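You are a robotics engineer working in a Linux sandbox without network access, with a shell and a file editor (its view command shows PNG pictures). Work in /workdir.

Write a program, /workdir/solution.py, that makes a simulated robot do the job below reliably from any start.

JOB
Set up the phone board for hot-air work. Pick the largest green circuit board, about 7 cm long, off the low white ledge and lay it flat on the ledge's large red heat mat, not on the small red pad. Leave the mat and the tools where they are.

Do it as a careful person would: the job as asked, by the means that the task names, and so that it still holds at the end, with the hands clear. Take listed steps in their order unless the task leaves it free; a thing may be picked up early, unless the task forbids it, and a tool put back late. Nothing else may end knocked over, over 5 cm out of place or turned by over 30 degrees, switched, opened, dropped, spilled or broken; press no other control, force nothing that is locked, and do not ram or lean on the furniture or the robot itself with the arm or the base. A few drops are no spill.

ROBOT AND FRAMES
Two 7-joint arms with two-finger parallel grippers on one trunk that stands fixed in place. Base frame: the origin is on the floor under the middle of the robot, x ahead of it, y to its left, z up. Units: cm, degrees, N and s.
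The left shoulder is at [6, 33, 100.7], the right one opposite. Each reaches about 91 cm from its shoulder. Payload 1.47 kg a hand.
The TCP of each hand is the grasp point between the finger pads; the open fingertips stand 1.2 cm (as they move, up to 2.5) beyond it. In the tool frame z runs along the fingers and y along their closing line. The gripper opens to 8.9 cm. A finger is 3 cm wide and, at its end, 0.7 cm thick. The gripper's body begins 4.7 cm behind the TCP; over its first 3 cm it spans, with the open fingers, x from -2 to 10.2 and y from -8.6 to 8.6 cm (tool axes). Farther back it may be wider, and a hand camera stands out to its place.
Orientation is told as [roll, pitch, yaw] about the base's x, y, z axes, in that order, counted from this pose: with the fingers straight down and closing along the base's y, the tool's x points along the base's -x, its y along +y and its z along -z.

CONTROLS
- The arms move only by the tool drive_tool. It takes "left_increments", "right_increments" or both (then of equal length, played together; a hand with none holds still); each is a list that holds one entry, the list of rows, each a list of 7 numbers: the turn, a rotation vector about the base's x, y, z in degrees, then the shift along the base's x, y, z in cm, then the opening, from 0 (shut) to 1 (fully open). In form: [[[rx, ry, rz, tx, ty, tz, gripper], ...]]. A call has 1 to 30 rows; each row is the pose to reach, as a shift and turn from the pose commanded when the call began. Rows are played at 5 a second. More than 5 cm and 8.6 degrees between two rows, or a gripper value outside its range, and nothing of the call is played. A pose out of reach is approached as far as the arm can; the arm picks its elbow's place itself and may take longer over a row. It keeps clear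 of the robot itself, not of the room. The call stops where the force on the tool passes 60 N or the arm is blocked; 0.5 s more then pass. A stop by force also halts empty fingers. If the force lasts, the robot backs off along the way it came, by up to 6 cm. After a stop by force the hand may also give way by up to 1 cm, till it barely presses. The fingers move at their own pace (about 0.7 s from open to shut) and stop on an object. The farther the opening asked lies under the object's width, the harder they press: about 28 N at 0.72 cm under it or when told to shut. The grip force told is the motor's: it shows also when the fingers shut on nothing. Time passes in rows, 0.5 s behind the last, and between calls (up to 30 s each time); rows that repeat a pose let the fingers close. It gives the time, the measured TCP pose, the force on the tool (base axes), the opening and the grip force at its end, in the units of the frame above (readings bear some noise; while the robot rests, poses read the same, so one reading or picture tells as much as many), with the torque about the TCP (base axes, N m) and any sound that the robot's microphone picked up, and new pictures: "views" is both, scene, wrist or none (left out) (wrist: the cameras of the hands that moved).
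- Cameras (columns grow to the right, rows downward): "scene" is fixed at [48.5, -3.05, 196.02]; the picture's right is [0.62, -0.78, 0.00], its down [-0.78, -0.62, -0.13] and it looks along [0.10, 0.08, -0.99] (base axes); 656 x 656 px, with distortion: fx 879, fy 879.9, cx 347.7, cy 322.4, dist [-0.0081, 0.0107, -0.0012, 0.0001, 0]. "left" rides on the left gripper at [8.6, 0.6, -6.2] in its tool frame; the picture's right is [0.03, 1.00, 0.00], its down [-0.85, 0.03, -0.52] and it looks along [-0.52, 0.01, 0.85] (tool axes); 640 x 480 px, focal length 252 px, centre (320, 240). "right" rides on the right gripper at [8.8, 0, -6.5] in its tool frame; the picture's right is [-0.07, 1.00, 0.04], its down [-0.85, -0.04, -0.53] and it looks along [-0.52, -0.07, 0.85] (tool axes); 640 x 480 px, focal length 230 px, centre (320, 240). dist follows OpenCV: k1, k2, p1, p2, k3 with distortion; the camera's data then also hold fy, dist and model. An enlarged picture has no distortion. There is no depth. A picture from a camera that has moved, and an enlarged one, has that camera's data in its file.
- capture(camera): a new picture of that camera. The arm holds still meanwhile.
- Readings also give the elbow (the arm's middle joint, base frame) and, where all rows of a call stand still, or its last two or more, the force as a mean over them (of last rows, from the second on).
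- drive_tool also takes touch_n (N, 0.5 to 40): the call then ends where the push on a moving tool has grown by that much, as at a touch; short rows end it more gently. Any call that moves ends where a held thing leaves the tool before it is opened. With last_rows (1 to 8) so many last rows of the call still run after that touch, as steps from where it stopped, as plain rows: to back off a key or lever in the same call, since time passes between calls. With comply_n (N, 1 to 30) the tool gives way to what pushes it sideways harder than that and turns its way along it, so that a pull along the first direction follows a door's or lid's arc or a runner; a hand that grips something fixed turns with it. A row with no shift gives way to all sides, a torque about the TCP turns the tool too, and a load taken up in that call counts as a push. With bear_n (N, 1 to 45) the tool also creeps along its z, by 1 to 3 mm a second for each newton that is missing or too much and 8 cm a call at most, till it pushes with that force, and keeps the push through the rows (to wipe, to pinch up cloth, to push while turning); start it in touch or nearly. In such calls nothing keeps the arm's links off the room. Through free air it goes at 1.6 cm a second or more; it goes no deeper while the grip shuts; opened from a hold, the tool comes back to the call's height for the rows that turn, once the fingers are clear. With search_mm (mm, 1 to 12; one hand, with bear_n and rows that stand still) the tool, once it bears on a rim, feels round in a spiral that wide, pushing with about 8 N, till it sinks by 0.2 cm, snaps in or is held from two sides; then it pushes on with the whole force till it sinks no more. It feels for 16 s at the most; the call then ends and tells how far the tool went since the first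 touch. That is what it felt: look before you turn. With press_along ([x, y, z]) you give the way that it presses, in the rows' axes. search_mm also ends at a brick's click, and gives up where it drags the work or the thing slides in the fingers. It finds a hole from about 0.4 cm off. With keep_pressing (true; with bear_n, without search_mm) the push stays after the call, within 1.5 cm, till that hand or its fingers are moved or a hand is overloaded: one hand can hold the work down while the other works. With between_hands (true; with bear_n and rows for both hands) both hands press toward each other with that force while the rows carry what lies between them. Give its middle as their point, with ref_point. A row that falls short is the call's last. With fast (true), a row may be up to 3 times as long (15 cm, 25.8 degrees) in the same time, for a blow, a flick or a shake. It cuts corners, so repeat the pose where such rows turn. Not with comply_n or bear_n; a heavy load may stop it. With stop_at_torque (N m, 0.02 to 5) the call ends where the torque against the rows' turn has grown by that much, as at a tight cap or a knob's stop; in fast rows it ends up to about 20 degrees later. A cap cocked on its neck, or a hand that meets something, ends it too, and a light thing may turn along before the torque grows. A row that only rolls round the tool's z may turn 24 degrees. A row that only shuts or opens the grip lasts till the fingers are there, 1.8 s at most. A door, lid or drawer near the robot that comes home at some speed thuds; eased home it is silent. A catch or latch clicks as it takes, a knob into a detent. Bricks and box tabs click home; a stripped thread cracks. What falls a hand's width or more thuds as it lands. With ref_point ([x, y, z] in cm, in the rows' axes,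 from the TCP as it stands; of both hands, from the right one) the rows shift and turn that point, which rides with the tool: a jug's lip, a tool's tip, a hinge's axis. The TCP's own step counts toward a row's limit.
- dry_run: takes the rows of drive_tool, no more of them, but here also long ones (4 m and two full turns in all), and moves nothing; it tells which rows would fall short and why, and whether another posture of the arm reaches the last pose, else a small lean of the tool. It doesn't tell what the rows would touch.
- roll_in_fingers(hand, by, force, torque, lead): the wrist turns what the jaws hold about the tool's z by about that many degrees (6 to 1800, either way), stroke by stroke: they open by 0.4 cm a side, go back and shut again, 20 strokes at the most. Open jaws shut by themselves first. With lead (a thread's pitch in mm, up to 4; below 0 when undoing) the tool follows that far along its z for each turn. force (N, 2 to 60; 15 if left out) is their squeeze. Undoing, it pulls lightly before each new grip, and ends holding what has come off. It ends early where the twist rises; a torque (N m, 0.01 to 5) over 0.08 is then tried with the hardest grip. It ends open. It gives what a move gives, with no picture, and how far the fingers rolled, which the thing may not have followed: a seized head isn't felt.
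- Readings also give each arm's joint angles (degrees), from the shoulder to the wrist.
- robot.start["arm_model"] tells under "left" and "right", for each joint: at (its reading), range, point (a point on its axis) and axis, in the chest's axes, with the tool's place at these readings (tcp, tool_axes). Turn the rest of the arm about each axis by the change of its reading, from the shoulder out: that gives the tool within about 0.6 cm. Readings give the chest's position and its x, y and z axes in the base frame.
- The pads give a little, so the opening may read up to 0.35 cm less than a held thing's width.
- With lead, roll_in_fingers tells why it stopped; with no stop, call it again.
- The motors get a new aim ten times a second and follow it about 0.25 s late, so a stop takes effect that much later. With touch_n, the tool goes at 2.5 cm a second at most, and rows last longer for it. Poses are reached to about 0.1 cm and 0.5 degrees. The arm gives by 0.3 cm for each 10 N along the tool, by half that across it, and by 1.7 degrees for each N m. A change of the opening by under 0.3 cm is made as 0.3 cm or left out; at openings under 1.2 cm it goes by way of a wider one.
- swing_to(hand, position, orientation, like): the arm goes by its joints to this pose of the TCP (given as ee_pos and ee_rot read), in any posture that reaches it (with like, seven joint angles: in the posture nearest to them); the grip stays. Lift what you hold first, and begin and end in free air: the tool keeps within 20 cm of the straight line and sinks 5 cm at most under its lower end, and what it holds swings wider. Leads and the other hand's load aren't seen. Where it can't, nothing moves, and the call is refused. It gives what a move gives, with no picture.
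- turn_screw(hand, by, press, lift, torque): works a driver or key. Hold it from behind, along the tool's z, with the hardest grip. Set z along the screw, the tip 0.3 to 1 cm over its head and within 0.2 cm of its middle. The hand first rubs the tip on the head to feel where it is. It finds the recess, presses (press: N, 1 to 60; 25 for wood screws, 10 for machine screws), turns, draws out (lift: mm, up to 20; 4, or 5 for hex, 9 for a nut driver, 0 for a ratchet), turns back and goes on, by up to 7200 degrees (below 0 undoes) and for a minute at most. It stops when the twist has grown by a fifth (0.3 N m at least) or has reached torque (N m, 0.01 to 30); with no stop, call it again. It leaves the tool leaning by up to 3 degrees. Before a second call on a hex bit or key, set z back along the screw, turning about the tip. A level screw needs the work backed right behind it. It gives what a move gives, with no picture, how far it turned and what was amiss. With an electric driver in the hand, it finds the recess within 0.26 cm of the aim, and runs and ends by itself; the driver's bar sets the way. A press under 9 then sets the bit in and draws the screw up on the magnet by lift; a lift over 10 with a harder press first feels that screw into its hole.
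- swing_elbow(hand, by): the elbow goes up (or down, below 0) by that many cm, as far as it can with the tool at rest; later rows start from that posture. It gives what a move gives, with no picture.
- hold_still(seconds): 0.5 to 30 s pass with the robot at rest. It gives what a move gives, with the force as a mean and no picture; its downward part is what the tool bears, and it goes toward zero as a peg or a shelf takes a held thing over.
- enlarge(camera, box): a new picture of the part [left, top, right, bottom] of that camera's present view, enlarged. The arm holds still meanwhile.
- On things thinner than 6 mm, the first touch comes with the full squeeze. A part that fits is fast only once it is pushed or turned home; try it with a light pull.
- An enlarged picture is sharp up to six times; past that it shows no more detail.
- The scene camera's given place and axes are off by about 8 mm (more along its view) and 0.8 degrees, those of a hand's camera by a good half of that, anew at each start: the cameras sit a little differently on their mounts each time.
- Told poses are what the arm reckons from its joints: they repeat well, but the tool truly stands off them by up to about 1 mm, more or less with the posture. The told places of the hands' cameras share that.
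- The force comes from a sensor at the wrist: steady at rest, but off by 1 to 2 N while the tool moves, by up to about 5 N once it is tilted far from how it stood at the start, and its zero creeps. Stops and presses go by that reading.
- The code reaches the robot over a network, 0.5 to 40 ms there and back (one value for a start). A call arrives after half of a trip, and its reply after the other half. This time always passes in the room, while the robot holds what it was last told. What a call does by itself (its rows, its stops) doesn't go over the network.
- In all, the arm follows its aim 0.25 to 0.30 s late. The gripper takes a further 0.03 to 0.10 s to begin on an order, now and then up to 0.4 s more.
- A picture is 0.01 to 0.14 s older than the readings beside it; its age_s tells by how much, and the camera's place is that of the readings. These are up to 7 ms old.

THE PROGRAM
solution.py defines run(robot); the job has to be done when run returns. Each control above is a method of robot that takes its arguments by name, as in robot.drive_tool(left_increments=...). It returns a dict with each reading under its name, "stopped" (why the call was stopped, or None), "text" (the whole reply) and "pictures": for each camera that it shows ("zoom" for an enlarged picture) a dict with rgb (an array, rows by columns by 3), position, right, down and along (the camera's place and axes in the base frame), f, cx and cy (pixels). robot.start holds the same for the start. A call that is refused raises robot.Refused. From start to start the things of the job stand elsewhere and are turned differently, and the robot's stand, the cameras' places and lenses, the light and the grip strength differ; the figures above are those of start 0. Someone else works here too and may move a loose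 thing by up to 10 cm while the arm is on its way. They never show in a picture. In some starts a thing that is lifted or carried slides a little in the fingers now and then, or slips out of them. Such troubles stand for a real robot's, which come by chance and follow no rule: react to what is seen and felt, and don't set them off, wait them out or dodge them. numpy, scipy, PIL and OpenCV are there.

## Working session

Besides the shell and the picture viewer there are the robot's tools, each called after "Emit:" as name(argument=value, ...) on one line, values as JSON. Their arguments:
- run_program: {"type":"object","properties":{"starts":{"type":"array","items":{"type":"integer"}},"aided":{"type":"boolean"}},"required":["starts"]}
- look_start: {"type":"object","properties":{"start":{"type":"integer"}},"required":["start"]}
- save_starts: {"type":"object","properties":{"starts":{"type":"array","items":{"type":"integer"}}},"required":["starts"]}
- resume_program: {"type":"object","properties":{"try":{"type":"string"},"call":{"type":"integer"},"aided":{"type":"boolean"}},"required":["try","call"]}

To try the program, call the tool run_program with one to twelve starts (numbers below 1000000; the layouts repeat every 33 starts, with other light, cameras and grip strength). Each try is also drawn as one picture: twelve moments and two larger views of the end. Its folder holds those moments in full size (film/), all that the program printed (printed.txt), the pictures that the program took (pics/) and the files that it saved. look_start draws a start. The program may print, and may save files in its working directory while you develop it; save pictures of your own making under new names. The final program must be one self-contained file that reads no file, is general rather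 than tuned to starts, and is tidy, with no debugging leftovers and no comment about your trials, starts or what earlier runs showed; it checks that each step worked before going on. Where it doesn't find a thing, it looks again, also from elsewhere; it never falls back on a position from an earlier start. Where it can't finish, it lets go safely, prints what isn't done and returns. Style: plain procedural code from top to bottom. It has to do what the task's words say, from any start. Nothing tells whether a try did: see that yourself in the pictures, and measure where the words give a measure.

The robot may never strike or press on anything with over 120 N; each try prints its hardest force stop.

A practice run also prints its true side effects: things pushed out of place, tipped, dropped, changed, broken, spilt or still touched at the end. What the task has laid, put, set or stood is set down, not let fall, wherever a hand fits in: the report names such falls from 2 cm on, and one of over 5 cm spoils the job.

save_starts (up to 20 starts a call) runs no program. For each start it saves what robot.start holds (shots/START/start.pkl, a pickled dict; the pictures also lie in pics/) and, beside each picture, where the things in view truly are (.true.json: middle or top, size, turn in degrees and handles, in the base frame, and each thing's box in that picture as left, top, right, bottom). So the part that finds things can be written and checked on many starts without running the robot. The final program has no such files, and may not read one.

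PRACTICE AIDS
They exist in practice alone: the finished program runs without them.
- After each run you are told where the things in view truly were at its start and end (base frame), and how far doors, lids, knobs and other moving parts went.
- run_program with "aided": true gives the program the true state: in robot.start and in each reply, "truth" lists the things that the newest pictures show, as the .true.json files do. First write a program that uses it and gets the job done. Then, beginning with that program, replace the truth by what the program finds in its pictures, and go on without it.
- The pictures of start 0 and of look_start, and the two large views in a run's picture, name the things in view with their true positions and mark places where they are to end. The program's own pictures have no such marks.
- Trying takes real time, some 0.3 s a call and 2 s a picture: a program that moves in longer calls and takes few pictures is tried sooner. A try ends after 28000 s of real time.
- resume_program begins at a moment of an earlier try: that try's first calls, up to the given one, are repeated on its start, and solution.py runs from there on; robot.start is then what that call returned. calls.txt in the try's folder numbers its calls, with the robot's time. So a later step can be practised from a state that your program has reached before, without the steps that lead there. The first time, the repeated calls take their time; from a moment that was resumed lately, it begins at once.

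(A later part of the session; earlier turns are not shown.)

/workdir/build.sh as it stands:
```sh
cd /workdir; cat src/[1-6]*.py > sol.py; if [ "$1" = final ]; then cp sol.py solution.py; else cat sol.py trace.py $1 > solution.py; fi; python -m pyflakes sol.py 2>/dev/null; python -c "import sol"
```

```bash
cd /workdir && sh build.sh && cat trace.py && cat summ.py && cat exp14.py
```

```text
import pickle as _pk, time as _tm
_L=[]; _S=[]
def _f(x):
    if isinstance(x,np.ndarray): return str(np.round(x,1).tolist()) if x.size<8 else 'arr'
    if isinstance(x,(float,np.floating)): return '%.2f'%x
    if isinstance(x,tuple): return '('+' '.join(map(_f,x))+')'
    if isinstance(x,list): return '[%d]'%len(x)+(_f(x[-1]) if x else '')
    if isinstance(x,(dict,SimpleNamespace)): return ''
    return str(x)[:70]
def _w(n):
    f=globals()[n]
    def g(*a,**k):
        t=_tm.process_time(); r=f(*a,**k); job=a[0]; ex=''
        globals()['_J']=job
        if n=='take_shot': _S.append(r); return r
        if n in ('can_follow','travel') and r or n in ('lies_on_mat','propped') and not r: return r
        if n=='board_in' and not hasattr(job,'near_hand'): return r
        if n=='drive':
            if not r and 'bear_n' not in k and job.read[a[1]+'_force'][2]<4: return r
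            ex='w %.2f/%.2f f %.1f at %s F %s'%(job.opening[a[1]],job.read[a[1]+'_gripper_width'],job.read[a[1]+'_grasp_force'],np.round(stance_now(job,a[1])[:3],2).tolist(),np.round(job.read[a[1]+'_force'])); a=a[:2]; r0=r and r[r.find('(')+11:][:28]
        if n=='carry': ex='f %.1f'%job.read[a[1]+'_grasp_force']
        if n=='travel': ex='elbow %s'%np.round(to_ledge(job,job.read[a[1]+'_elbow']))
        if n=='board_in': ex='shot %d'%(len(_S)-1)
        if n=='survey': ex='z %.2f turn %.1f ends %s bench %.1f'%(job.origin[2],job.turn,job.ends,job.bench)
        _L.append('%5.1f %s %s -> %s %s'%(job.read['time'],n,' '.join(map(_f,a[1:])),_f(r0 if n=='drive' else r),ex)); return r
    globals()[n]=g
for _n in 'take_shot can_follow drive travel board_in survey search lies_on_mat pinch carry hover_to_pinch hover_to_slide face_in'.split(): _w(_n)
_run=run
def run(robot):
    try: _run(robot)
    finally:
        open('log.txt','w').write('\n'.join(_L)+'\n')
        d={k:v for k,v in vars(_J).items() if k!='robot'}
        _pk.dump(dict(job=d,shots=_S),open('data.pkl','wb'))
import sys,glob,re
for d in sorted(glob.glob('runs/%s_*'%sys.argv[1])):
    o=[]
    for l in open(d+'/log.txt'):
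        w=l.split()
        if len(w)<2: continue
        p=re.search(r'\[([-\d.]+), ([-\d.]+), ([-\d.]+), ([-\d.]+)',l); P='(%.0f,%.0f,%s%.0f)'%(float(p[1]),float(p[2]),'^' if float(p[3]) else '',float(p[4])) if p else ''
        if w[1].startswith('hover_to'): o.append(('n' if '-> None' in l else 'l' if '(left' in l else 'r')+w[1][9]+P)
        elif w[1]=='pinch': o.append('PINCH' if 'True' in l else 'miss')
        elif w[1]=='carry': o.append('ok' if 'True' in l else 'SLIP')
        elif w[1]=='search': o.append('search')
        elif 'tool pas' in l: o.append('FORCE')
        if w[1]=='lies_on_mat': last=P
    print(d[5:],*o,'end',last)

def _truth(job,hand):
    for c in (hand,'scene'):
        r=job.robot.capture(camera=c); o=[t for t in r.get('truth',[]) if t['name']=='donor board']
        if o: return np.array([*to_ledge(job,o[0]['centre']),o[0]['yaw']-job.turn]).round(2)
def _st(job,hand,tag):
    print(tag,stance_now(job,hand).round(2).tolist()[:4],'w',job.read[hand+'_gripper_width'],'f',job.read[hand+'_grasp_force'],'F',job.read[hand+'_force'],(job.read['stopped'] or '')[:60])
def _resume(job,run):
    D=_pk.load(open('/workdir/runs/%s/data.pkl'%run,'rb'))['job']; rd=dict(D['read']); rd.update(job.robot.start)
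    vars(job).update(D); job.read=rd
    for h in HANDS: job.opening[h]=rd[h+'_gripper_width']
def get_bearings(job):
    _resume(job,'031_start46'); return spot_board(job,[take_shot(job,'right')])
```

Emit:
run_program(starts=[67,68,70,71,72,75,82,83])

```text
start 67: the program ran to its end; ended at 64 s after 39 calls; force stops 0; side effects: none; picture: runs/035_start67/film.png
truly, at the start (base frame, cm): donor board middle [57.5, -5.2, 73.1], turned -1.0 degrees; worn heat mat top [59.3, 35.5, 73.1], turned -90.0 degrees; precision screwdriver middle [59.2, 8.7, 73.8], turned -146.0 degrees; old toothbrush middle [61.9, 28.2, 73.8], turned -127.0 degrees; warmer dial middle [75.7, 0.3, 83.5], turned to 0.0 degrees (shut 0.0, open 270.0); blue port board middle [71.6, 31.3, 78.7], turned -29.0 degrees; SIM reader flex cable middle [72.3, 28.5, 79.4], turned 46.0 degrees; warmer power switch middle [75.9, 4.9, 83.6], turned to -0.0 degrees (shut 0.0, open 24.0); clear wrapper film middle [66.7, 4.8, 73.1], its own corners [[62.8, 7.2, 73.6], [64.8, 0.6, 72.9], [70.7, 2.4, 72.9], [68.7, 9.0, 73.7]], 100% lying open; opened phone middle [71.3, 8.1, 78.8], turned -85.0 degrees; buzzer module middle [74.2, 52.5, 79.0], turned -70.0 degrees; camera bracket middle [77.8, 42.2, 78.9], turned -69.0 degrees; UV start key middle [80.3, -26.3, 87.4], slid to -0.0 (shut 0.0, open 0.2); red laminating pad middle [66.6, 13.4, 73.2], turned -64.0 degrees; UV curing lamp middle [80.4, -22.5, 82.8], turned -85.0 degrees; hot-air gun middle [68.2, 70.6, 86.3], turned 5.0 degrees
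truly, at the end (base frame, cm): donor board middle [56.8, 39.8, 73.3], turned 5.0 degrees; worn heat mat top [59.3, 35.5, 73.1], turned -90.0 degrees; UV start key middle [80.3, -26.3, 87.4], slid to -0.0 (shut 0.0, open 0.2); scratched circuit board middle [81.0, -35.0, 78.5], turned -97.0 degrees; phone back cover middle [85.5, -39.7, 79.8], turned -65.0 degrees; keypad phone middle [85.5, -39.7, 79.0], turned -65.0 degrees; old toothbrush middle [61.9, 28.2, 73.8], turned -127.0 degrees; UV curing lamp middle [80.4, -22.5, 82.8], turned -85.0 degrees; blue port board middle [71.6, 31.3, 78.7], turned -29.0 degrees; cracked screen middle [85.8, -49.6, 79.1], turned -85.0 degrees; cracked smartphone middle [85.8, -49.6, 78.7], turned -85.0 degrees; SIM reader flex cable middle [72.3, 28.5, 79.4], turned 46.0 degrees; buzzer module middle [74.2, 52.5, 79.0], turned -70.0 degrees; camera bracket middle [77.8, 42.2, 78.9], turned -69.0 degrees; used paper wipe middle [80.4, 45.9, 78.8], its own corners [[77.6, 48.5, 78.7], [80.4, 42.1, 78.7], [83.1, 43.4, 78.7], [80.4, 49.7, 78.7]], 100% lying open; display label card middle [79.2, 26.5, 78.7], turned -17.0 degrees
truly, parts that move: warmer dial turns from 0 (shut) to 270 (open) degrees: 0 at the start, 0 to 0 on the way, 0 at the end; warmer power switch turns from 0 (shut) to 24 (open) degrees: -0 at the start, -0 to -0 on the way, -0 at the end; UV start key slides from 0 (shut) to 2 (open) mm: -0 at the start, -0 to -0 on the way, -0 at the end; charger power switch turns from 0 (shut) to 24 (open) degrees: -0 at the start, -0 to -0 on the way, -0 at the end
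The board lies flat on the large red mat.

start 68: the program ran to its end; ended at 59 s after 36 calls; force stops 0; side effects: none; picture: runs/035_start68/film.png
truly, at the start (base frame, cm): donor board middle [61.4, -7.1, 73.0], turned 17.0 degrees; worn heat mat top [65.7, 27.1, 73.0], turned -89.0 degrees; warmer dial middle [79.2, -7.1, 83.4], turned to 0.0 degrees (shut 0.0, open 270.0); warmer power switch middle [79.7, -2.5, 83.5], turned to -0.0 degrees (shut 0.0, open 24.0); UV start key middle [81.8, -33.9, 87.3], slid to -0.0 (shut 0.0, open 0.2); UV curing lamp middle [82.2, -30.1, 82.7], turned -89.0 degrees; opened phone middle [75.4, 1.0, 78.7], turned -89.0 degrees; clear wrapper film middle [70.6, -1.9, 73.1], its own corners [[66.8, 0.8, 73.5], [68.3, -6.0, 72.8], [74.4, -4.6, 72.8], [72.9, 2.1, 73.6]], 100% lying open; precision screwdriver middle [63.4, 2.5, 73.7], turned -150.0 degrees; charger power switch middle [90.4, -15.9, 80.2], turned to -0.0 degrees (shut 0.0, open 24.0); old toothbrush middle [68.4, 19.8, 73.7], turned -127.0 degrees; scratched circuit board middle [78.9, -42.7, 78.4], turned -81.0 degrees; screen warmer middle [91.1, -1.7, 83.6], turned -89.0 degrees; red laminating pad middle [71.1, 6.6, 73.1], turned -68.0 degrees; cell charger middle [96.1, -17.4, 80.3], turned -89.0 degrees; blue port board middle [77.4, 24.2, 78.6], turned -33.0 degrees
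truly, at the end (base frame, cm): donor board middle [66.1, 30.8, 73.2], turned 1.0 degrees; worn heat mat top [65.7, 27.1, 73.0], turned -89.0 degrees; UV start key middle [81.8, -33.9, 87.3], slid to -0.0 (shut 0.0, open 0.2); scratched circuit board middle [78.9, -42.7, 78.4], turned -81.0 degrees; phone back cover middle [84.5, -49.6, 79.7], turned -89.0 degrees; old toothbrush middle [68.4, 19.8, 73.7], turned -127.0 degrees; keypad phone middle [84.5, -49.6, 78.9], turned -89.0 degrees; UV curing lamp middle [82.2, -30.1, 82.7], turned -89.0 degrees; blue port board middle [77.4, 24.2, 78.6], turned -33.0 degrees; SIM reader flex cable middle [78.1, 21.0, 78.6], turned 40.0 degrees; phone's torch key middle [88.1, -52.1, 79.0], slid to -0.0 (shut 0.0, open 0.2); cracked screen middle [85.6, -57.6, 79.0], turned -89.0 degrees; cracked smartphone middle [85.6, -57.6, 78.6], turned -89.0 degrees; camera bracket middle [84.4, 34.5, 78.8], turned -73.0 degrees; buzzer module middle [81.6, 45.1, 78.9], turned -74.0 degrees; display label card middle [84.7, 18.8, 78.6], turned -21.0 degrees
truly, parts that move: warmer dial turns from 0 (shut) to 270 (open) degrees: 0 at the start, 0 to 0 on the way, 0 at the end; warmer power switch turns from 0 (shut) to 24 (open) degrees: -0 at the start, -0 to -0 on the way, -0 at the end; UV start key slides from 0 (shut) to 2 (open) mm: -0 at the start, -0 to -0 on the way, -0 at the end; charger power switch turns from 0 (shut) to 24 (open) degrees: -0 at the start, -0 to -0 on the way, -0 at the end; phone's torch key slides from 0 (shut) to 2 (open) mm: -0 at the start, -0 to -0 on the way, -0 at the end
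The board lies flat on the large red mat.

start 70: the program ran to its end; ended at 60 s after 36 calls; force stops 0; side effects: none; picture: runs/035_start70/film.png
truly, at the start (base frame, cm): donor board middle [52.5, -11.8, 72.7], turned -12.0 degrees; worn heat mat top [53.4, 26.1, 72.8], turned -94.0 degrees; precision screwdriver middle [53.8, 1.8, 73.5], turned -147.0 degrees; old toothbrush middle [55.5, 18.7, 73.5], turned -131.0 degrees; blue port board middle [66.7, 24.2, 78.4], turned -30.0 degrees; opened phone middle [65.5, -3.4, 78.5], turned -84.0 degrees; warmer dial middle [70.1, -6.9, 83.1], turned to 0.0 degrees (shut 0.0, open 270.0); SIM reader flex cable middle [67.7, 21.1, 78.4], turned 44.0 degrees; warmer power switch middle [70.4, -2.4, 83.2], turned to -0.0 degrees (shut 0.0, open 24.0); clear wrapper film middle [61.2, -2.3, 72.8], its own corners [[57.3, 0.2, 73.2], [59.2, -6.4, 72.6], [65.2, -4.8, 72.6], [63.3, 1.9, 73.3]], 100% lying open; red laminating pad middle [61.4, 6.5, 72.8], turned -65.0 degrees; camera bracket middle [73.2, 34.9, 78.6], turned -70.0 degrees; display label card middle [74.2, 19.2, 78.4], turned -18.0 degrees; black SIM tray middle [76.9, 22.7, 78.4], turned 1.0 degrees; blue SIM tray middle [78.7, 25.7, 78.4], turned -9.0 degrees; used paper wipe middle [75.8, 38.6, 78.4], its own corners [[73.1, 41.2, 78.4], [75.7, 34.8, 78.4], [78.5, 35.9, 78.4], [75.9, 42.3, 78.4]], 100% lying open
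truly, at the end (base frame, cm): donor board middle [55.0, 28.8, 72.9], turned 5.0 degrees; worn heat mat top [53.4, 26.1, 72.8], turned -94.0 degrees; old toothbrush middle [55.5, 18.7, 73.5], turned -131.0 degrees; scratched circuit board middle [71.6, -42.5, 78.2], turned -78.0 degrees; blue port board middle [66.7, 24.2, 78.4], turned -30.0 degrees; phone back cover middle [76.2, -48.6, 79.5], turned -90.0 degrees; keypad phone middle [76.2, -48.6, 78.7], turned -90.0 degrees; SIM reader flex cable middle [67.7, 21.1, 78.4], turned 44.0 degrees; UV curing lamp middle [74.3, -29.8, 82.4], turned -86.0 degrees; cracked screen middle [79.1, -57.0, 78.8], turned -86.0 degrees; cracked smartphone middle [79.1, -57.0, 78.3], turned -86.0 degrees; red laminating pad middle [61.4, 6.5, 72.8], turned -65.0 degrees; precision screwdriver middle [53.8, 1.8, 73.5], turned -147.0 degrees; silicone repair mat middle [79.7, 32.8, 78.3], turned -86.0 degrees; clear wrapper film middle [61.2, -2.3, 72.8], its own corners [[57.3, 0.2, 73.2], [59.2, -6.4, 72.6], [65.2, -4.8, 72.6], [63.3, 1.9, 73.3]], 100% lying open; opened phone middle [65.5, -3.4, 78.5], turned -84.0 degrees
truly, parts that move: warmer dial turns from 0 (shut) to 270 (open) degrees: 0 at the start, 0 to 0 on the way, 0 at the end; warmer power switch turns from 0 (shut) to 24 (open) degrees: -0 at the start, -0 to -0 on the way, -0 at the end
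The board lies flat on the large red mat.

start 71: the program ran to its end; ended at 57 s after 34 calls; force stops 0; side effects: none; picture: runs/035_start71/film.png
truly, at the start (base frame, cm): donor board middle [57.4, -14.3, 71.9], turned 10.0 degrees; worn heat mat top [63.0, 21.0, 71.9], turned -92.0 degrees; UV start key middle [76.0, -40.7, 86.2], slid to -0.0 (shut 0.0, open 0.2); warmer dial middle [74.8, -13.7, 82.3], turned to 0.0 degrees (shut 0.0, open 270.0); UV curing lamp middle [76.7, -36.9, 81.6], turned -92.0 degrees; warmer power switch middle [75.5, -9.3, 82.4], turned to -0.0 degrees (shut 0.0, open 24.0); opened phone middle [71.4, -5.5, 77.6], turned -92.0 degrees; clear wrapper film middle [66.4, -8.2, 72.0], its own corners [[62.8, -5.3, 72.5], [64.0, -12.1, 71.7], [70.1, -11.1, 71.7], [68.9, -4.3, 72.5]], 100% lying open; precision screwdriver middle [59.5, -3.4, 72.6], turned -153.0 degrees; scratched circuit board middle [74.0, -48.9, 77.3], turned -95.0 degrees; charger power switch middle [85.5, -23.1, 79.1], turned to -0.0 degrees (shut 0.0, open 24.0); old toothbrush middle [65.3, 13.6, 72.6], turned -129.0 degrees; blue port board middle [74.5, 17.5, 77.5], turned -36.0 degrees; screen warmer middle [86.9, -9.0, 82.5], turned -92.0 degrees; SIM reader flex cable middle [75.1, 14.4, 77.5], turned 37.0 degrees; cell charger middle [91.1, -24.9, 79.2], turned -92.0 degrees
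truly, at the end (base frame, cm): donor board middle [63.6, 25.0, 72.1], turned -1.0 degrees; worn heat mat top [63.0, 21.0, 71.9], turned -92.0 degrees; old toothbrush middle [65.3, 13.6, 72.6], turned -129.0 degrees; blue port board middle [74.5, 17.5, 77.5], turned -36.0 degrees; SIM reader flex cable middle [75.1, 14.4, 77.5], turned 37.0 degrees; display label card middle [81.5, 11.8, 77.5], turned -24.0 degrees; red laminating pad middle [67.4, 0.3, 72.0], turned -71.0 degrees; black SIM tray middle [84.5, 15.0, 77.6], turned -5.0 degrees; precision screwdriver middle [59.5, -3.4, 72.6], turned -153.0 degrees; UV curing lamp middle [76.7, -36.9, 81.6], turned -92.0 degrees; silicone repair mat middle [88.4, 24.8, 77.4], turned -92.0 degrees; white loudspeaker middle [87.7, 14.5, 77.7], turned -8.0 degrees; opened phone middle [71.4, -5.5, 77.6], turned -92.0 degrees; vibration motor middle [88.2, 12.9, 77.6], turned 9.0 degrees; hot-air gun middle [76.0, 56.9, 85.2], turned -2.0 degrees; speaker box middle [89.4, 11.9, 77.7], turned 19.0 degrees
truly, parts that move: UV start key slides from 0 (shut) to 2 (open) mm: -0 at the start, -0 to -0 on the way, -0 at the end; warmer dial turns from 0 (shut) to 270 (open) degrees: 0 at the start, 0 to 0 on the way, 0 at the end; warmer power switch turns from 0 (shut) to 24 (open) degrees: -0 at the start, -0 to -0 on the way, -0 at the end; charger power switch turns from 0 (shut) to 24 (open) degrees: -0 at the start, -0 to -0 on the way, -0 at the end
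The board lies flat on the large red mat.

start 72: the program ran to its end; ended at 81 s after 52 calls; force stops 0; side effects: none; picture: runs/035_start72/film.png
truly, at the start (base frame, cm): donor board middle [67.1, -14.7, 72.4], turned -9.0 degrees; worn heat mat top [74.6, 19.4, 72.5], turned -96.0 degrees; warmer dial middle [84.1, -16.1, 82.8], turned to 0.0 degrees (shut 0.0, open 270.0); precision screwdriver middle [69.5, -4.7, 73.2], turned -157.0 degrees; opened phone middle [80.6, -9.2, 78.2], turned -96.0 degrees; warmer power switch middle [85.1, -11.7, 82.9], turned to -0.0 degrees (shut 0.0, open 24.0); clear wrapper film middle [76.1, -10.0, 72.5], its own corners [[72.7, -6.9, 73.0], [73.4, -13.8, 72.3], [79.6, -13.1, 72.3], [78.8, -6.2, 73.1]], 100% lying open; red laminating pad middle [77.7, -1.5, 72.5], turned -75.0 degrees; UV start key middle [83.5, -43.1, 86.7], slid to -0.0 (shut 0.0, open 0.2); UV curing lamp middle [84.4, -39.3, 82.1], turned -96.0 degrees; charger power switch middle [94.1, -26.2, 79.6], turned to -0.0 degrees (shut 0.0, open 24.0); screen warmer middle [96.5, -12.1, 83.0], turned -96.0 degrees; old toothbrush middle [76.4, 11.9, 73.2], turned -133.0 degrees; scratched circuit board middle [81.3, -51.7, 77.9], turned -98.0 degrees; cell charger middle [99.6, -28.3, 79.7], turned -96.0 degrees; SIM reader flex cable middle [86.3, 11.8, 78.1], turned 28.0 degrees
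truly, at the end (base frame, cm): donor board middle [75.4, 22.9, 72.7], turned -7.0 degrees; worn heat mat top [74.7, 19.2, 72.5], turned -95.0 degrees; old toothbrush middle [76.7, 12.0, 73.2], turned -129.0 degrees; blue port board middle [85.9, 15.1, 78.1], turned -40.0 degrees; SIM reader flex cable middle [86.3, 11.8, 78.1], turned 28.0 degrees; camera bracket middle [94.1, 24.6, 78.3], turned -80.0 degrees; display label card middle [92.5, 8.9, 78.1], turned -28.0 degrees; red laminating pad middle [77.7, -1.5, 72.5], turned -75.0 degrees; black SIM tray middle [95.7, 12.0, 78.1], turned -9.0 degrees; precision screwdriver middle [69.5, -4.7, 73.2], turned -157.0 degrees; blue SIM tray middle [98.0, 14.6, 78.1], turned -19.0 degrees; silicone repair mat middle [100.2, 21.5, 78.0], turned -96.0 degrees; white loudspeaker middle [98.9, 11.3, 78.2], turned -12.0 degrees; vibration motor middle [99.3, 9.6, 78.2], turned 4.0 degrees; opened phone middle [80.6, -9.2, 78.2], turned -96.0 degrees; speaker box middle [100.4, 8.5, 78.3], turned 15.0 degrees
truly, parts that move: warmer dial turns from 0 (shut) to 270 (open) degrees: 0 at the start, 0 to 0 on the way, 0 at the end; warmer power switch turns from 0 (shut) to 24 (open) degrees: -0 at the start, -0 to -0 on the way, -0 at the end; UV start key slides from 0 (shut) to 2 (open) mm: -0 at the start, -0 to -0 on the way, -0 at the end; charger power switch turns from 0 (shut) to 24 (open) degrees: -0 at the start, -0 to -0 on the way, -0 at the end
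The board lies flat on the large red mat.

start 75: the program ran to its end; ended at 57 s after 34 calls; force stops 0; side effects: none; picture: runs/035_start75/film.png
truly, at the start (base frame, cm): donor board middle [64.8, -5.6, 72.8], turned -5.0 degrees; worn heat mat top [65.8, 28.7, 72.8], turned -99.0 degrees; precision screwdriver middle [65.8, 4.3, 73.6], turned -147.0 degrees; old toothbrush middle [67.2, 21.1, 73.5], turned -137.0 degrees; clear wrapper film middle [73.2, 0.2, 72.9], its own corners [[69.3, 2.7, 73.3], [71.1, -4.0, 72.7], [77.1, -2.3, 72.7], [75.2, 4.3, 73.3]], 100% lying open; warmer dial middle [82.1, -4.5, 83.2], turned to 0.0 degrees (shut 0.0, open 270.0); blue port board middle [78.6, 26.6, 78.5], turned -30.0 degrees; SIM reader flex cable middle [79.3, 23.7, 79.2], turned 45.0 degrees; opened phone middle [77.9, 3.4, 78.6], turned -86.0 degrees; warmer power switch middle [82.4, 0.1, 83.3], turned to -0.0 degrees (shut 0.0, open 24.0); red laminating pad middle [73.3, 8.9, 72.9], turned -65.0 degrees
truly, at the end (base frame, cm): donor board middle [67.2, 29.6, 73.0], turned 4.0 degrees; worn heat mat top [66.0, 28.6, 72.8], turned -99.0 degrees; old toothbrush middle [67.3, 21.0, 73.5], turned -137.0 degrees; blue port board middle [78.6, 26.6, 78.5], turned -30.0 degrees; SIM reader flex cable middle [79.3, 23.7, 79.2], turned 45.0 degrees; camera bracket middle [85.1, 37.3, 78.7], turned -70.0 degrees; red laminating pad middle [73.3, 8.9, 72.9], turned -65.0 degrees; display label card middle [86.2, 21.6, 78.5], turned -18.0 degrees; precision screwdriver middle [65.8, 4.3, 73.6], turned -147.0 degrees; black SIM tray middle [88.8, 25.1, 78.5], turned 1.0 degrees; blue SIM tray middle [90.7, 28.1, 78.5], turned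 -9.0 degrees; opened phone middle [77.9, 3.4, 78.6], turned -86.0 degrees; white loudspeaker middle [92.1, 25.0, 78.6], turned -2.0 degrees; silicone repair mat middle [91.7, 35.3, 78.4], turned -86.0 degrees; vibration motor middle [92.7, 23.4, 78.6], turned 13.0 degrees; clear wrapper film middle [73.2, 0.2, 72.9], its own corners [[69.3, 2.7, 73.3], [71.1, -4.0, 72.7], [77.1, -2.3, 72.7], [75.2, 4.3, 73.3]], 100% lying open
truly, parts that move: warmer dial turns from 0 (shut) to 270 (open) degrees: 0 at the start, 0 to 0 on the way, 0 at the end; warmer power switch turns from 0 (shut) to 24 (open) degrees: -0 at the start, -0 to -0 on the way, -0 at the end
The board lies flat on the large red mat.

start 82: the program ran to its end; ended at 58 s after 34 calls; force stops 0; side effects: none; picture: runs/035_start82/film.png
truly, at the start (base frame, cm): donor board middle [66.5, -6.6, 72.9], turned 11.0 degrees; worn heat mat top [66.6, 29.0, 73.0], turned -86.0 degrees; precision screwdriver middle [66.5, 3.8, 73.6], turned -145.0 degrees; clear wrapper film middle [74.1, 0.0, 73.0], its own corners [[70.1, 2.3, 73.5], [72.2, -4.3, 72.8], [78.1, -2.3, 72.8], [76.0, 4.2, 73.5]], 100% lying open; warmer dial middle [83.2, -4.3, 83.3], turned to 0.0 degrees (shut 0.0, open 270.0); opened phone middle [78.6, 3.4, 78.7], turned -84.0 degrees; warmer power switch middle [83.3, 0.2, 83.4], turned to -0.0 degrees (shut 0.0, open 24.0); red laminating pad middle [73.8, 9.2, 73.0], turned -63.0 degrees; old toothbrush middle [69.7, 21.9, 73.7], turned -123.0 degrees; blue port board middle [78.4, 26.6, 78.6], turned -28.0 degrees; UV curing lamp middle [88.3, -27.0, 82.6], turned -84.0 degrees; SIM reader flex cable middle [79.7, 23.6, 78.6], turned 46.0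 degrees; charger power switch middle [95.1, -12.1, 80.1], turned to -0.0 degrees (shut 0.0, open 24.0); screen warmer middle [94.5, 2.1, 83.5], turned -84.0 degrees
truly, at the end (base frame, cm): donor board middle [66.3, 33.6, 73.1], turned 6.0 degrees; worn heat mat top [66.6, 29.0, 73.0], turned -86.0 degrees; old toothbrush middle [69.7, 21.9, 73.7], turned -123.0 degrees; blue port board middle [78.4, 26.6, 78.6], turned -28.0 degrees; SIM reader flex cable middle [79.7, 23.6, 78.6], turned 46.0 degrees; camera bracket middle [84.5, 37.6, 78.8], turned -68.0 degrees; buzzer module middle [80.8, 47.8, 78.8], turned -69.0 degrees; used paper wipe middle [87.0, 41.4, 78.6], its own corners [[84.2, 43.9, 78.6], [87.0, 37.6, 78.6], [89.8, 38.9, 78.6], [87.0, 45.1, 78.6]], 100% lying open; display label card middle [86.2, 21.9, 78.6], turned -16.0 degrees; black SIM tray middle [88.7, 25.6, 78.6], turned 3.0 degrees; red laminating pad middle [73.8, 9.2, 73.0], turned -63.0 degrees; steel connector bracket middle [87.7, 45.6, 78.7], turned 12.0 degrees; cracked screen glass middle [86.3, 49.4, 79.1], turned 16.0 degrees; blue SIM tray middle [90.5, 28.6, 78.6], turned -7.0 degrees; touch flex cable middle [87.5, 47.0, 78.6], turned 50.0 degrees; precision screwdriver middle [66.5, 3.8, 73.6], turned -145.0 degrees
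truly, parts that move: warmer dial turns from 0 (shut) to 270 (open) degrees: 0 at the start, 0 to 0 on the way, 0 at the end; warmer power switch turns from 0 (shut) to 24 (open) degrees: -0 at the start, -0 to -0 on the way, -0 at the end; charger power switch turns from 0 (shut) to 24 (open) degrees: -0 at the start, -0 to -0 on the way, -0 at the end
The board lies flat on the large red mat.

start 83: the program ran to its end; ended at 58 s after 34 calls; force stops 0; side effects: none; picture: runs/035_start83/film.png
truly, at the start (base frame, cm): donor board middle [67.0, -9.5, 72.3], turned 8.0 degrees; worn heat mat top [70.0, 27.7, 72.4], turned -88.0 degrees; precision screwdriver middle [68.0, 3.1, 73.0], turned -149.0 degrees; old toothbrush middle [72.7, 20.5, 73.1], turned -126.0 degrees; warmer dial middle [84.0, -6.2, 82.7], turned to 0.0 degrees (shut 0.0, open 270.0); clear wrapper film middle [75.3, -1.2, 72.4], its own corners [[71.4, 1.4, 72.8], [73.1, -5.3, 72.2], [79.1, -3.9, 72.2], [77.5, 2.8, 72.9]], 100% lying open; blue port board middle [81.7, 25.0, 78.0], turned -32.0 degrees; warmer power switch middle [84.4, -1.7, 82.8], turned to -0.0 degrees (shut 0.0, open 24.0); SIM reader flex cable middle [82.4, 21.8, 78.0], turned 41.0 degrees; opened phone middle [80.1, 1.8, 78.1], turned -88.0 degrees; UV start key middle [86.9, -33.1, 86.6], slid to -0.0 (shut 0.0, open 0.2); red laminating pad middle [75.7, 7.4, 72.4], turned -67.0 degrees
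truly, at the end (base frame, cm): donor board middle [70.2, 31.3, 72.5], turned 3.0 degrees; worn heat mat top [70.0, 27.7, 72.4], turned -88.0 degrees; old toothbrush middle [72.8, 20.5, 73.1], turned -126.0 degrees; blue port board middle [81.7, 25.0, 78.0], turned -32.0 degrees; SIM reader flex cable middle [82.4, 21.8, 78.0], turned 41.0 degrees; display label card middle [89.0, 19.7, 78.0], turned -20.0 degrees; red laminating pad middle [75.7, 7.4, 72.4], turned -67.0 degrees; precision screwdriver middle [68.0, 3.1, 73.0], turned -149.0 degrees; silicone repair mat middle [95.1, 33.1, 77.9], turned -88.0 degrees; opened phone middle [80.1, 1.8, 78.1], turned -88.0 degrees; clear wrapper film middle [75.3, -1.2, 72.4], its own corners [[71.4, 1.4, 72.8], [73.1, -5.3, 72.2], [79.1, -3.9, 72.2], [77.5, 2.8, 72.9]], 100% lying open; warmer power switch middle [84.4, -1.7, 82.8], turned to -0.0 degrees (shut 0.0, open 24.0); UV curing lamp middle [87.3, -29.3, 82.0], turned -88.0 degrees; warmer dial middle [84.0, -6.2, 82.7], turned to 0.0 degrees (shut 0.0, open 270.0)
truly, parts that move: warmer dial turns from 0 (shut) to 270 (open) degrees: 0 at the start, 0 to 0 on the way, 0 at the end; warmer power switch turns from 0 (shut) to 24 (open) degrees: -0 at the start, -0 to -0 on the way, -0 at the end; UV start key slides from 0 (shut) to 2 (open) mm: -0 at the start, -0 to -0 on the way, -0 at the end
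The board lies flat on the large red mat.
```

```bash
cd /workdir && python summ.py 035; cat runs/035_start72/log.txt
```

```text
035_start67 lp(4,-9,-6) PINCH ok ok end (6,36,-2)
035_start68 lp(4,-7,16) PINCH ok end (9,31,2)
035_start70 lp(4,-15,-16) PINCH ok end (9,26,2)
035_start71 lp(5,-12,12) PINCH ok end (9,28,1)
035_start72 lp(5,-6,-3) PINCH SLIP lp(4,17,-10) lp(4,17,^-10) PINCH ok end (9,32,-3)
035_start75 lp(5,-9,-9) PINCH ok end (9,26,0)
035_start82 lp(5,-12,6) PINCH ok end (9,27,2)
035_start83 lp(5,-11,8) PINCH ok end (9,30,1)
 21.5 board_in  -> (0.86 [5.1, -6.5, 0.0, -3.0, 0.0, 0.0]) shot 3
 21.5 board_in  -> (0.88 [5.0, -6.3, 0.0, -3.0, 0.0, 0.0]) shot 3
 21.5 board_in  -> (0.59 [5.2, -6.8, 0.0, 0.0, 0.0, 0.0]) shot 3
 21.5 board_in  -> (0.77 [5.1, -7.1, 0.0, -1.5, 0.0, 0.0]) shot 3
 21.5 survey 26 -> [5.0, -6.3, 0.0, -3.0, 0.0, 0.0] z 72.50 turn -6.8 ends [-33.25  48.25] bench 16.6
 32.9 hover_to_pinch [5.0, -6.3, 0.0, -3.0, 0.0, 0.0] 4.00 left -> (left [4.2, -6.1, 0.0, -3.0, 30.0, 0.0] None) 
 32.9 board_in  -> (0.85 [5.2, -6.7, 0.0, -3.0, 0.0, 0.0]) shot 4
 38.2 drive left -> : the force on the tool chan w 4.00/4.01 f 0.2 at [4.5, -6.53, -0.1] F [-0. -1.  1.]
 42.7 drive left -> None w 2.70/3.25 f 16.1 at [4.81, -6.86, -0.02] F [-1. -0. 15.]
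 42.7 pinch left -> True 
 47.6 drive left -> : the held thing left the to w 2.70/2.72 f 0.0 at [6.52, 20.42, 2.82] F [-0. -0. -0.]
 47.6 carry left [4][8.2, 31.9, 1.5, 0.0, 30.0, 0.0] -> False f 0.0
 51.1 face_in  -> [4.3, 17.0, 0.0, -10.5, 0.0, 0.0] 
 53.5 hover_to_pinch [4.3, 17.0, 0.0, -10.5, 0.0, 0.0] 4.00 left -> (left [2.8, 17.4, 0.0, -10.5, 35.0, 0.0] None) 
 53.5 face_in  -> [4.5, 16.8, 0.6, -10.0, -11.4, -0.5] 
 55.2 hover_to_pinch [4.5, 16.8, 0.6, -10.0, -11.4, -0.5] 4.00 left -> (left [3.7, 17.1, 0.4, -10.6, 41.4, 0.7] None) 
 55.2 face_in  -> [4.5, 16.9, 0.6, -10.0, -11.9, -1.1] 
 60.0 drive left -> : the force on the tool chan w 4.00/4.01 f 0.1 at [3.81, 17.17, 0.17] F [-0. -0.  1.]
 63.0 drive left -> : the held thing left the to w 2.70/3.59 f 5.7 at [4.09, 17.06, 0.16] F [-0. -0.  2.]
 66.2 drive left -> None w 2.70/3.59 f 28.0 at [4.32, 16.96, 0.17] F [-4.  1. 14.]
 66.2 pinch left -> True 
 71.2 carry left [4][8.2, 31.9, 1.5, 0.0, 30.0, 0.0] -> True f 27.3
 71.2 lies_on_mat [9.0, 31.8, 0.0, -0.0, 0.0, 0.0] 0.80 -> True 
 73.4 drive left -> : the force on the tool chan w 2.70/3.59 f 27.2 at [8.22, 31.87, 0.48] F [0. 0. 0.]
 76.7 drive left -> : the force on the tool chan w 5.60/5.57 f 0.0 at [8.19, 31.89, -0.15] F [-1. -0.  1.]
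 78.7 face_in  -> [9.0, 31.6, 0.0, -1.6, -0.0, 0.0] 
 78.7 lies_on_mat [9.0, 31.6, 0.0, -1.6, -0.0, 0.0] -> True 
 81.3 face_in  -> None 
 81.3 board_in  -> (0.87 [8.9, 31.6, 0.0, -3.0, 0.0, 0.0]) shot 10
 81.3 lies_on_mat [8.9, 31.6, 0.0, -3.0, 0.0, 0.0] -> True 
```

View /workdir/runs/035_start72/film.png

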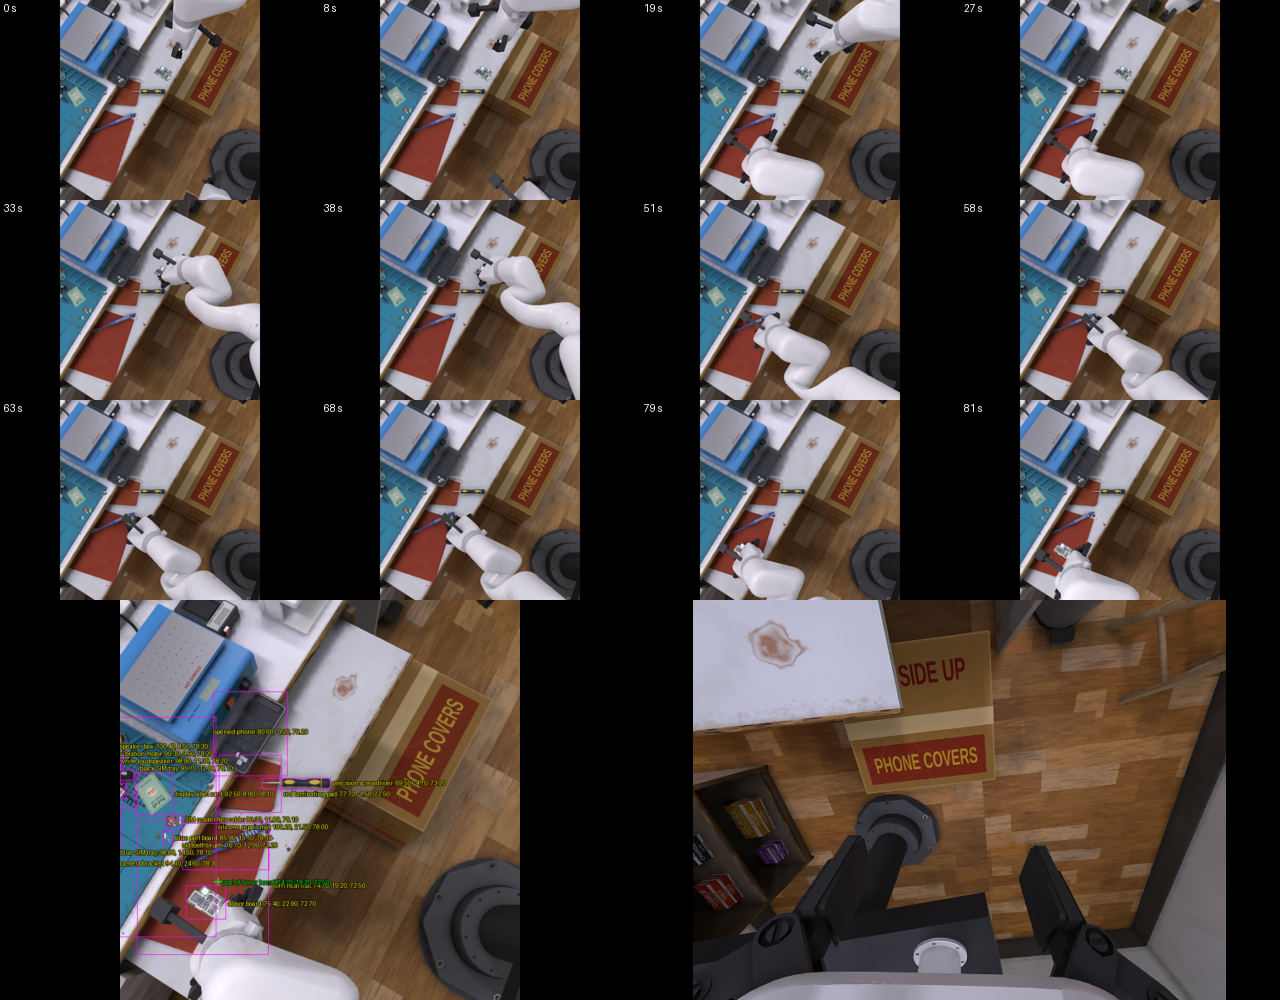

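```bash
cd /workdir && for n in 026 027 028 029 030 031 032 033 034; do python summ.py $n 2>/dev/null | cut -c1-330; done; head -50 exp11.py; echo ------; head -30 exp12.py; echo -----; cat exp10.py
```

```text
026_start0 lp(4,-17,15) PINCH ok ok end 
026_start19 rp(7,-23,12) PINCH ok lp(8,-11,2) PINCH ok lp(5,28,18) PINCH SLIP end 
026_start2 lp(3,-9,0) PINCH SLIP ls(6,12,^-45) search lp(6,-7,27) PINCH ok end 
026_start36 np rs(14,-31,^0) rp(11,-32,57) PINCH ok lp(7,-29,-80) PINCH SLIP lp(6,15,-6) PINCH ok end 
026_start46 rp(12,-34,3) PINCH ok lp(8,-14,-30) PINCH ok end 
027_start1 lp(3,-9,-6) miss lp(3,-10,-4) PINCH ok lp(8,36,2) FORCE PINCH end 
027_start2 lp(3,-9,0) PINCH SLIP ls(8,0,^0) ls(9,1,^15) ls(8,1,^0) ls(8,0,^0) ns search np ls(8,0,^30) np rs(8,-1,^-45) lp(8,-3,10) PINCH ok lp(8,31,-2) PINCH search lp(10,37,-2) PINCH ls(8,20,^0) lp(6,22,28) FORCE PINCH lp(6,22,27) PINCH ls(7,19,^-15) lp(5,21,9) PINCH SLIP lp(4,21,9) PINCH ok ok lp(6,31,-3) PINCH np ls(6,7,^-15
027_start4 lp(4,-14,-16) PINCH ok lp(8,26,2) PINCH lp(7,21,-2) PINCH ok ok lp(5,22,9) PINCH ls(7,17,^0) ls(7,17,^0) np ls(7,17,^0) np ls(7,16,^0) lp(5,18,-3) np ls(7,17,^0) lp(5,18,-6) np ls(7,17,^0) lp(5,18,-9) np ls(7,17,^0) lp(5,18,-6) np ls(7,17,^0) lp(5,18,-9) np ls(7,17,^0) lp(5,18,-9) np ls(7,17,^0) lp(5,18,-9) np ls(7,17
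028_start1 lp(4,-9,-6) miss lp(4,-10,-6) PINCH ok ok lp(6,37,2) miss search lp(14,35,0) PINCH ok ok lp(6,35,-2) PINCH lp(7,20,^-22) PINCH ok lp(8,35,-2) PINCH lp(7,7,^-6) PINCH ok lp(9,35,3) PINCH lp(7,18,^2) PINCH ok lp(8,34,^0) np(2,31,-2) ls(2,31,-2) lp(5,27,-6) PINCH ok lp(9,35,-2) PINCH lp(7,6,^1) PINCH SLIP lp(7,7,^2) PINC
028_start2 lp(4,-9,0) lp(5,-12,2) PINCH SLIP lp(7,23,2) PINCH SLIP lp(8,30,3) PINCH lp(7,5,^-1) PINCH ok ok lp(7,31,1) PINCH lp(7,31,-1) PINCH lp(6,28,-1) PINCH lp(6,23,-4) PINCH ok lp(9,31,2) PINCH lp(6,4,^-25) PINCH SLIP lp(7,24,-0) PINCH lp(7,11,^-21) miss lp(7,13,^-20) PINCH ok end (9,31,-2)
028_start4 lp(5,-14,-16) PINCH SLIP lp(8,-9,-16) PINCH SLIP lp(9,26,0) PINCH search lp(8,26,2) PINCH lp(7,16,^27) FORCE miss lp(7,17,^39) miss lp(8,16,^44) PINCH SLIP ls(8,16,^45) lp(8,16,^45) PINCH ok lp(8,26,20) PINCH lp(7,14,^30) PINCH SLIP lp(7,24,30) PINCH lp(7,14,^-28) PINCH SLIP lp(6,13,^-33) PINCH ok lp(8,25,-31) PINCH l
032_start40 np(13,-30,-166) ls(13,-30,-166) lp(12,-26,-166) PINCH SLIP lp(7,29,^138) PINCH SLIP lp(6,28,135) PINCH ok end (10,36,129)
032_start41 np(13,-27,-105) rs(13,-27,-105) rp(9,-27,-104) PINCH ok lp(7,-19,179) PINCH SLIP end (9,24,-178)
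032_start43 lp(5,-17,8) PINCH ok ok end (7,24,2)
032_start44 lp(4,-13,-9) PINCH SLIP lp(7,14,^-6) PINCH ok end (8,28,-8)
032_start45 lp(4,-24,-4) PINCH ok ok end (7,17,3)
032_start47 lp(5,-9,12) PINCH SLIP lp(5,-9,12) PINCH ok end (9,34,2)
032_start48 lp(5,-20,16) lp(5,-21,16) PINCH ok end (9,22,2)
032_start51 np(14,-38,148) rs(14,-38,148) rp(10,-39,148) PINCH ok lp(7,-25,150) PINCH ok end (10,27,178)

def _truth(job,hand):
    for c in (hand,'scene'):
        r=job.robot.capture(camera=c); o=[t for t in r.get('truth',[]) if t['name']=='donor board']
        if o: return np.array([*to_ledge(job,o[0]['centre']),o[0]['yaw']-job.turn]).round(2)
def _st(job,hand,tag):
    print(tag,stance_now(job,hand).round(2).tolist()[:4],'w',job.read[hand+'_gripper_width'],'f',job.read[hand+'_grasp_force'],'F',job.read[hand+'_force'],(job.read['stopped'] or '')[:60])
def _resume(job,run):
    D=_pk.load(open('/workdir/runs/%s/data.pkl'%run,'rb'))['job']; rd=dict(D['read']); rd.update(job.robot.start)
    vars(job).update(D); job.read=rd
    for h in HANDS: job.opening[h]=rd[h+'_gripper_width']
def get_bearings(job):
    _resume(job,'028_start1' if job.read['time']>200 else '026_start19')
def lay_board_on_mat(job,b):
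    h='left'
    def rel(tag):
        r=job.robot.capture(camera=h); t=[t for t in r['truth'] if t['name']=='donor board'][0]
        print(tag,stance_now(job,h).round(2)[:3],to_ledge(job,t['centre']).round(1),t['yaw'],t['tilt'],job.read[h+'_gripper_width'],job.read[h+'_force'])
    rel('start'); job.opening[h]=5.6
    touch_down(job,h); st=stance_now(job,h); rel('down')
    def up(tag): rel(tag); move(job,h,[raised(st,1)],.5); rel(' up')
    up('plain')
    touch_down(job,h); drive(job,h,[[0]*6+[7.0]]*4); up('wider'); job.opening[h]=5.6
    touch_down(job,h); move(job,h,[st+[1,0,0,0,0,0],st-[1,0,0,0,0,0],st],.5); up('rub')
    B=np.array([*st[:3],st[3],0,0.])
    for tilt in ([12,0],[-12,0],[0,12],[0,-12]):
        move(job,h,[raised(moved_with(st,B,B+[0,0,0,0,*tilt]),1.5)]); touch_down(job,h); up(str(tilt))
------

def _truth(job,hand):
    for c in (hand,'scene'):
        r=job.robot.capture(camera=c); o=[t for t in r.get('truth',[]) if t['name']=='donor board']
        if o: return np.array([*to_ledge(job,o[0]['centre']),o[0]['yaw']-job.turn]).round(2)
def _st(job,hand,tag):
    print(tag,stance_now(job,hand).round(2).tolist()[:4],'w',job.read[hand+'_gripper_width'],'f',job.read[hand+'_grasp_force'],'F',job.read[hand+'_force'],(job.read['stopped'] or '')[:60])
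def _resume(job,run):
    D=_pk.load(open('/workdir/runs/%s/data.pkl'%run,'rb'))['job']; rd=dict(D['read']); rd.update(job.robot.start)
    vars(job).update(D); job.read=rd
    for h in HANDS: job.opening[h]=rd[h+'_gripper_width']
def trial(job,hand,mode,bear,cmd,ey,home):
    b=spot_board(job,[take_shot(job,hand)]); _S.clear()
    if b is None: b=search(job,home[1])
    h=wrap(2*(b[3]-home[3]))/2+home[3]
    st=np.array([*([*b[:2],0]+about_z(b[3])@[-.8,.15+ey,0]),h,30,0]); job.opening[hand]=w0=4.0
    move(job,hand,[drawn_back(st),raised(st,.6)],1); touch_down(job,hand); z=stance_now(job,hand)[2]
    B=dict(bear_n=bear,press_along=[0,0,-1])
    R=lambda:'%.2f:%.0f'%(job.read[hand+'_gripper_width'],job.read[hand+'_grasp_force'])
    out=['%s b%d c%.2f y%.1f z%.2f |'%(mode,bear,cmd,ey,z)]
    for k in range(2):
        first=[w0]*5+([3.65]*2+[3.3]*2+[3.0]*2*(cmd<2.75) if mode=='step' else [])
        q=drive(job,hand,[[0]*6+[w] for w in first*(k==0)+[cmd]*6],**B)
        out+=[R()+('!'+q[q.find(')')+25:][:5] if q else '')]
        if not q or job.read[hand+'_gripper_width']<2.85: break
    held=lambda:job.read[hand+'_grasp_force']>3 and job.read[hand+'_gripper_width']>2.8
    ok=False
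    if held():
        move(job,hand,[raised(st,1.0)],step=.5); out+=[R()]; ok=held()
        if ok: move(job,hand,[raised(home,1)],step=2); out+=[R()]
-----

_NAMES={'donor board':'B','precision screwdriver':'sd','old toothbrush':'tb','red laminating pad':'pad','worn heat mat':'mat','clear wrapper film':'film'}
def _all(job,cams):
    out={}
    for c in cams:
        for t in job.robot.capture(camera=c).get('truth',[]):
            if t['name'] in _NAMES:
                out[_NAMES[t['name']]]=np.array([*to_ledge(job,t.get('centre',t.get('top'))),wrap(t.get('yaw',0)-job.turn)])
                if t['name']=='donor board': out['raw']=t
    return out
def _P(*a): print(*a,file=open('exp.txt','a'))
_lay=lay_board_on_mat
def lay_board_on_mat(job,board):
    rng=np.random.default_rng(int(abs(job.origin[0])*1000)+SEED)
    T=_all(job,['scene','left','right']); _lay(job,board); hand=job.near_hand
    T.update(_all(job,['scene',hand]))
    for k in range(N):
        board=spot_board(job,[take_shot(job,hand)])
        pl=hover_to_pinch(job,board,LANDING,hand)
        if not pl: _P('no pinch'); return
        st=pl[1]; job.opening[hand]=LANDING; come_down(job,hand,st); pinch(job,hand)
        tg=('sd','tb')[k%2]; t=T[tg]; d=about_z(t[3])[:,0]
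        s=np.clip((LANE-t[0])/d[0],-7,7); b=t[1]+s*d[1]+rng.uniform(-3,3); h=rng.uniform(-25,25)
        g=np.array([LANE,b,2.8,h,30,0])
        move(job,hand,[raised(st,2.8)],.5); move(job,hand,[g,g],2)
        if holds(job,hand): drive(job,hand,[[0]*6+[5.6]]*3)
        let_go(job,hand)
        T.update(_all(job,[hand])); T0=dict(T); n0=len(_L); t0=job.read['time']
        _L.append('=== trial %d %s'%(k,T['B'].round(1)))
        try: _lay(job,spot_board(job,[take_shot(job,hand)])); res='OK'
        except GiveUp as e: res='GIVEUP %s'%e
        T.update(_all(job,['scene',hand]))
        acts=''.join('S' if 'hover_to_slide' in l and 'None' not in l else 'P' if ' pinch ' in l and 'True' in l else 'p' if ' pinch ' in l else 'L' if ' search ' in l else 'x' if ' carry ' in l and 'False' in l else '' for l in _L[n0:])
        _P(k,tg,T0['B'].round(1).tolist(),T0['raw']['tilt'],res,acts,'%ds'%(job.read['time']-t0),*['%s %.1f/%d'%(n,np.linalg.norm(T[n][:2]-T0[n][:2]),wrap(T[n][3]-T0[n][3])) for n in T if n not in('B','raw') and n in T0 and (np.linalg.norm(T[n][:2]-T0[n][:2])>.25 or abs(wrap(T[n][3]-T0[n][3]))>2)])
        if res!='OK': return
N=6;SEED=0
```

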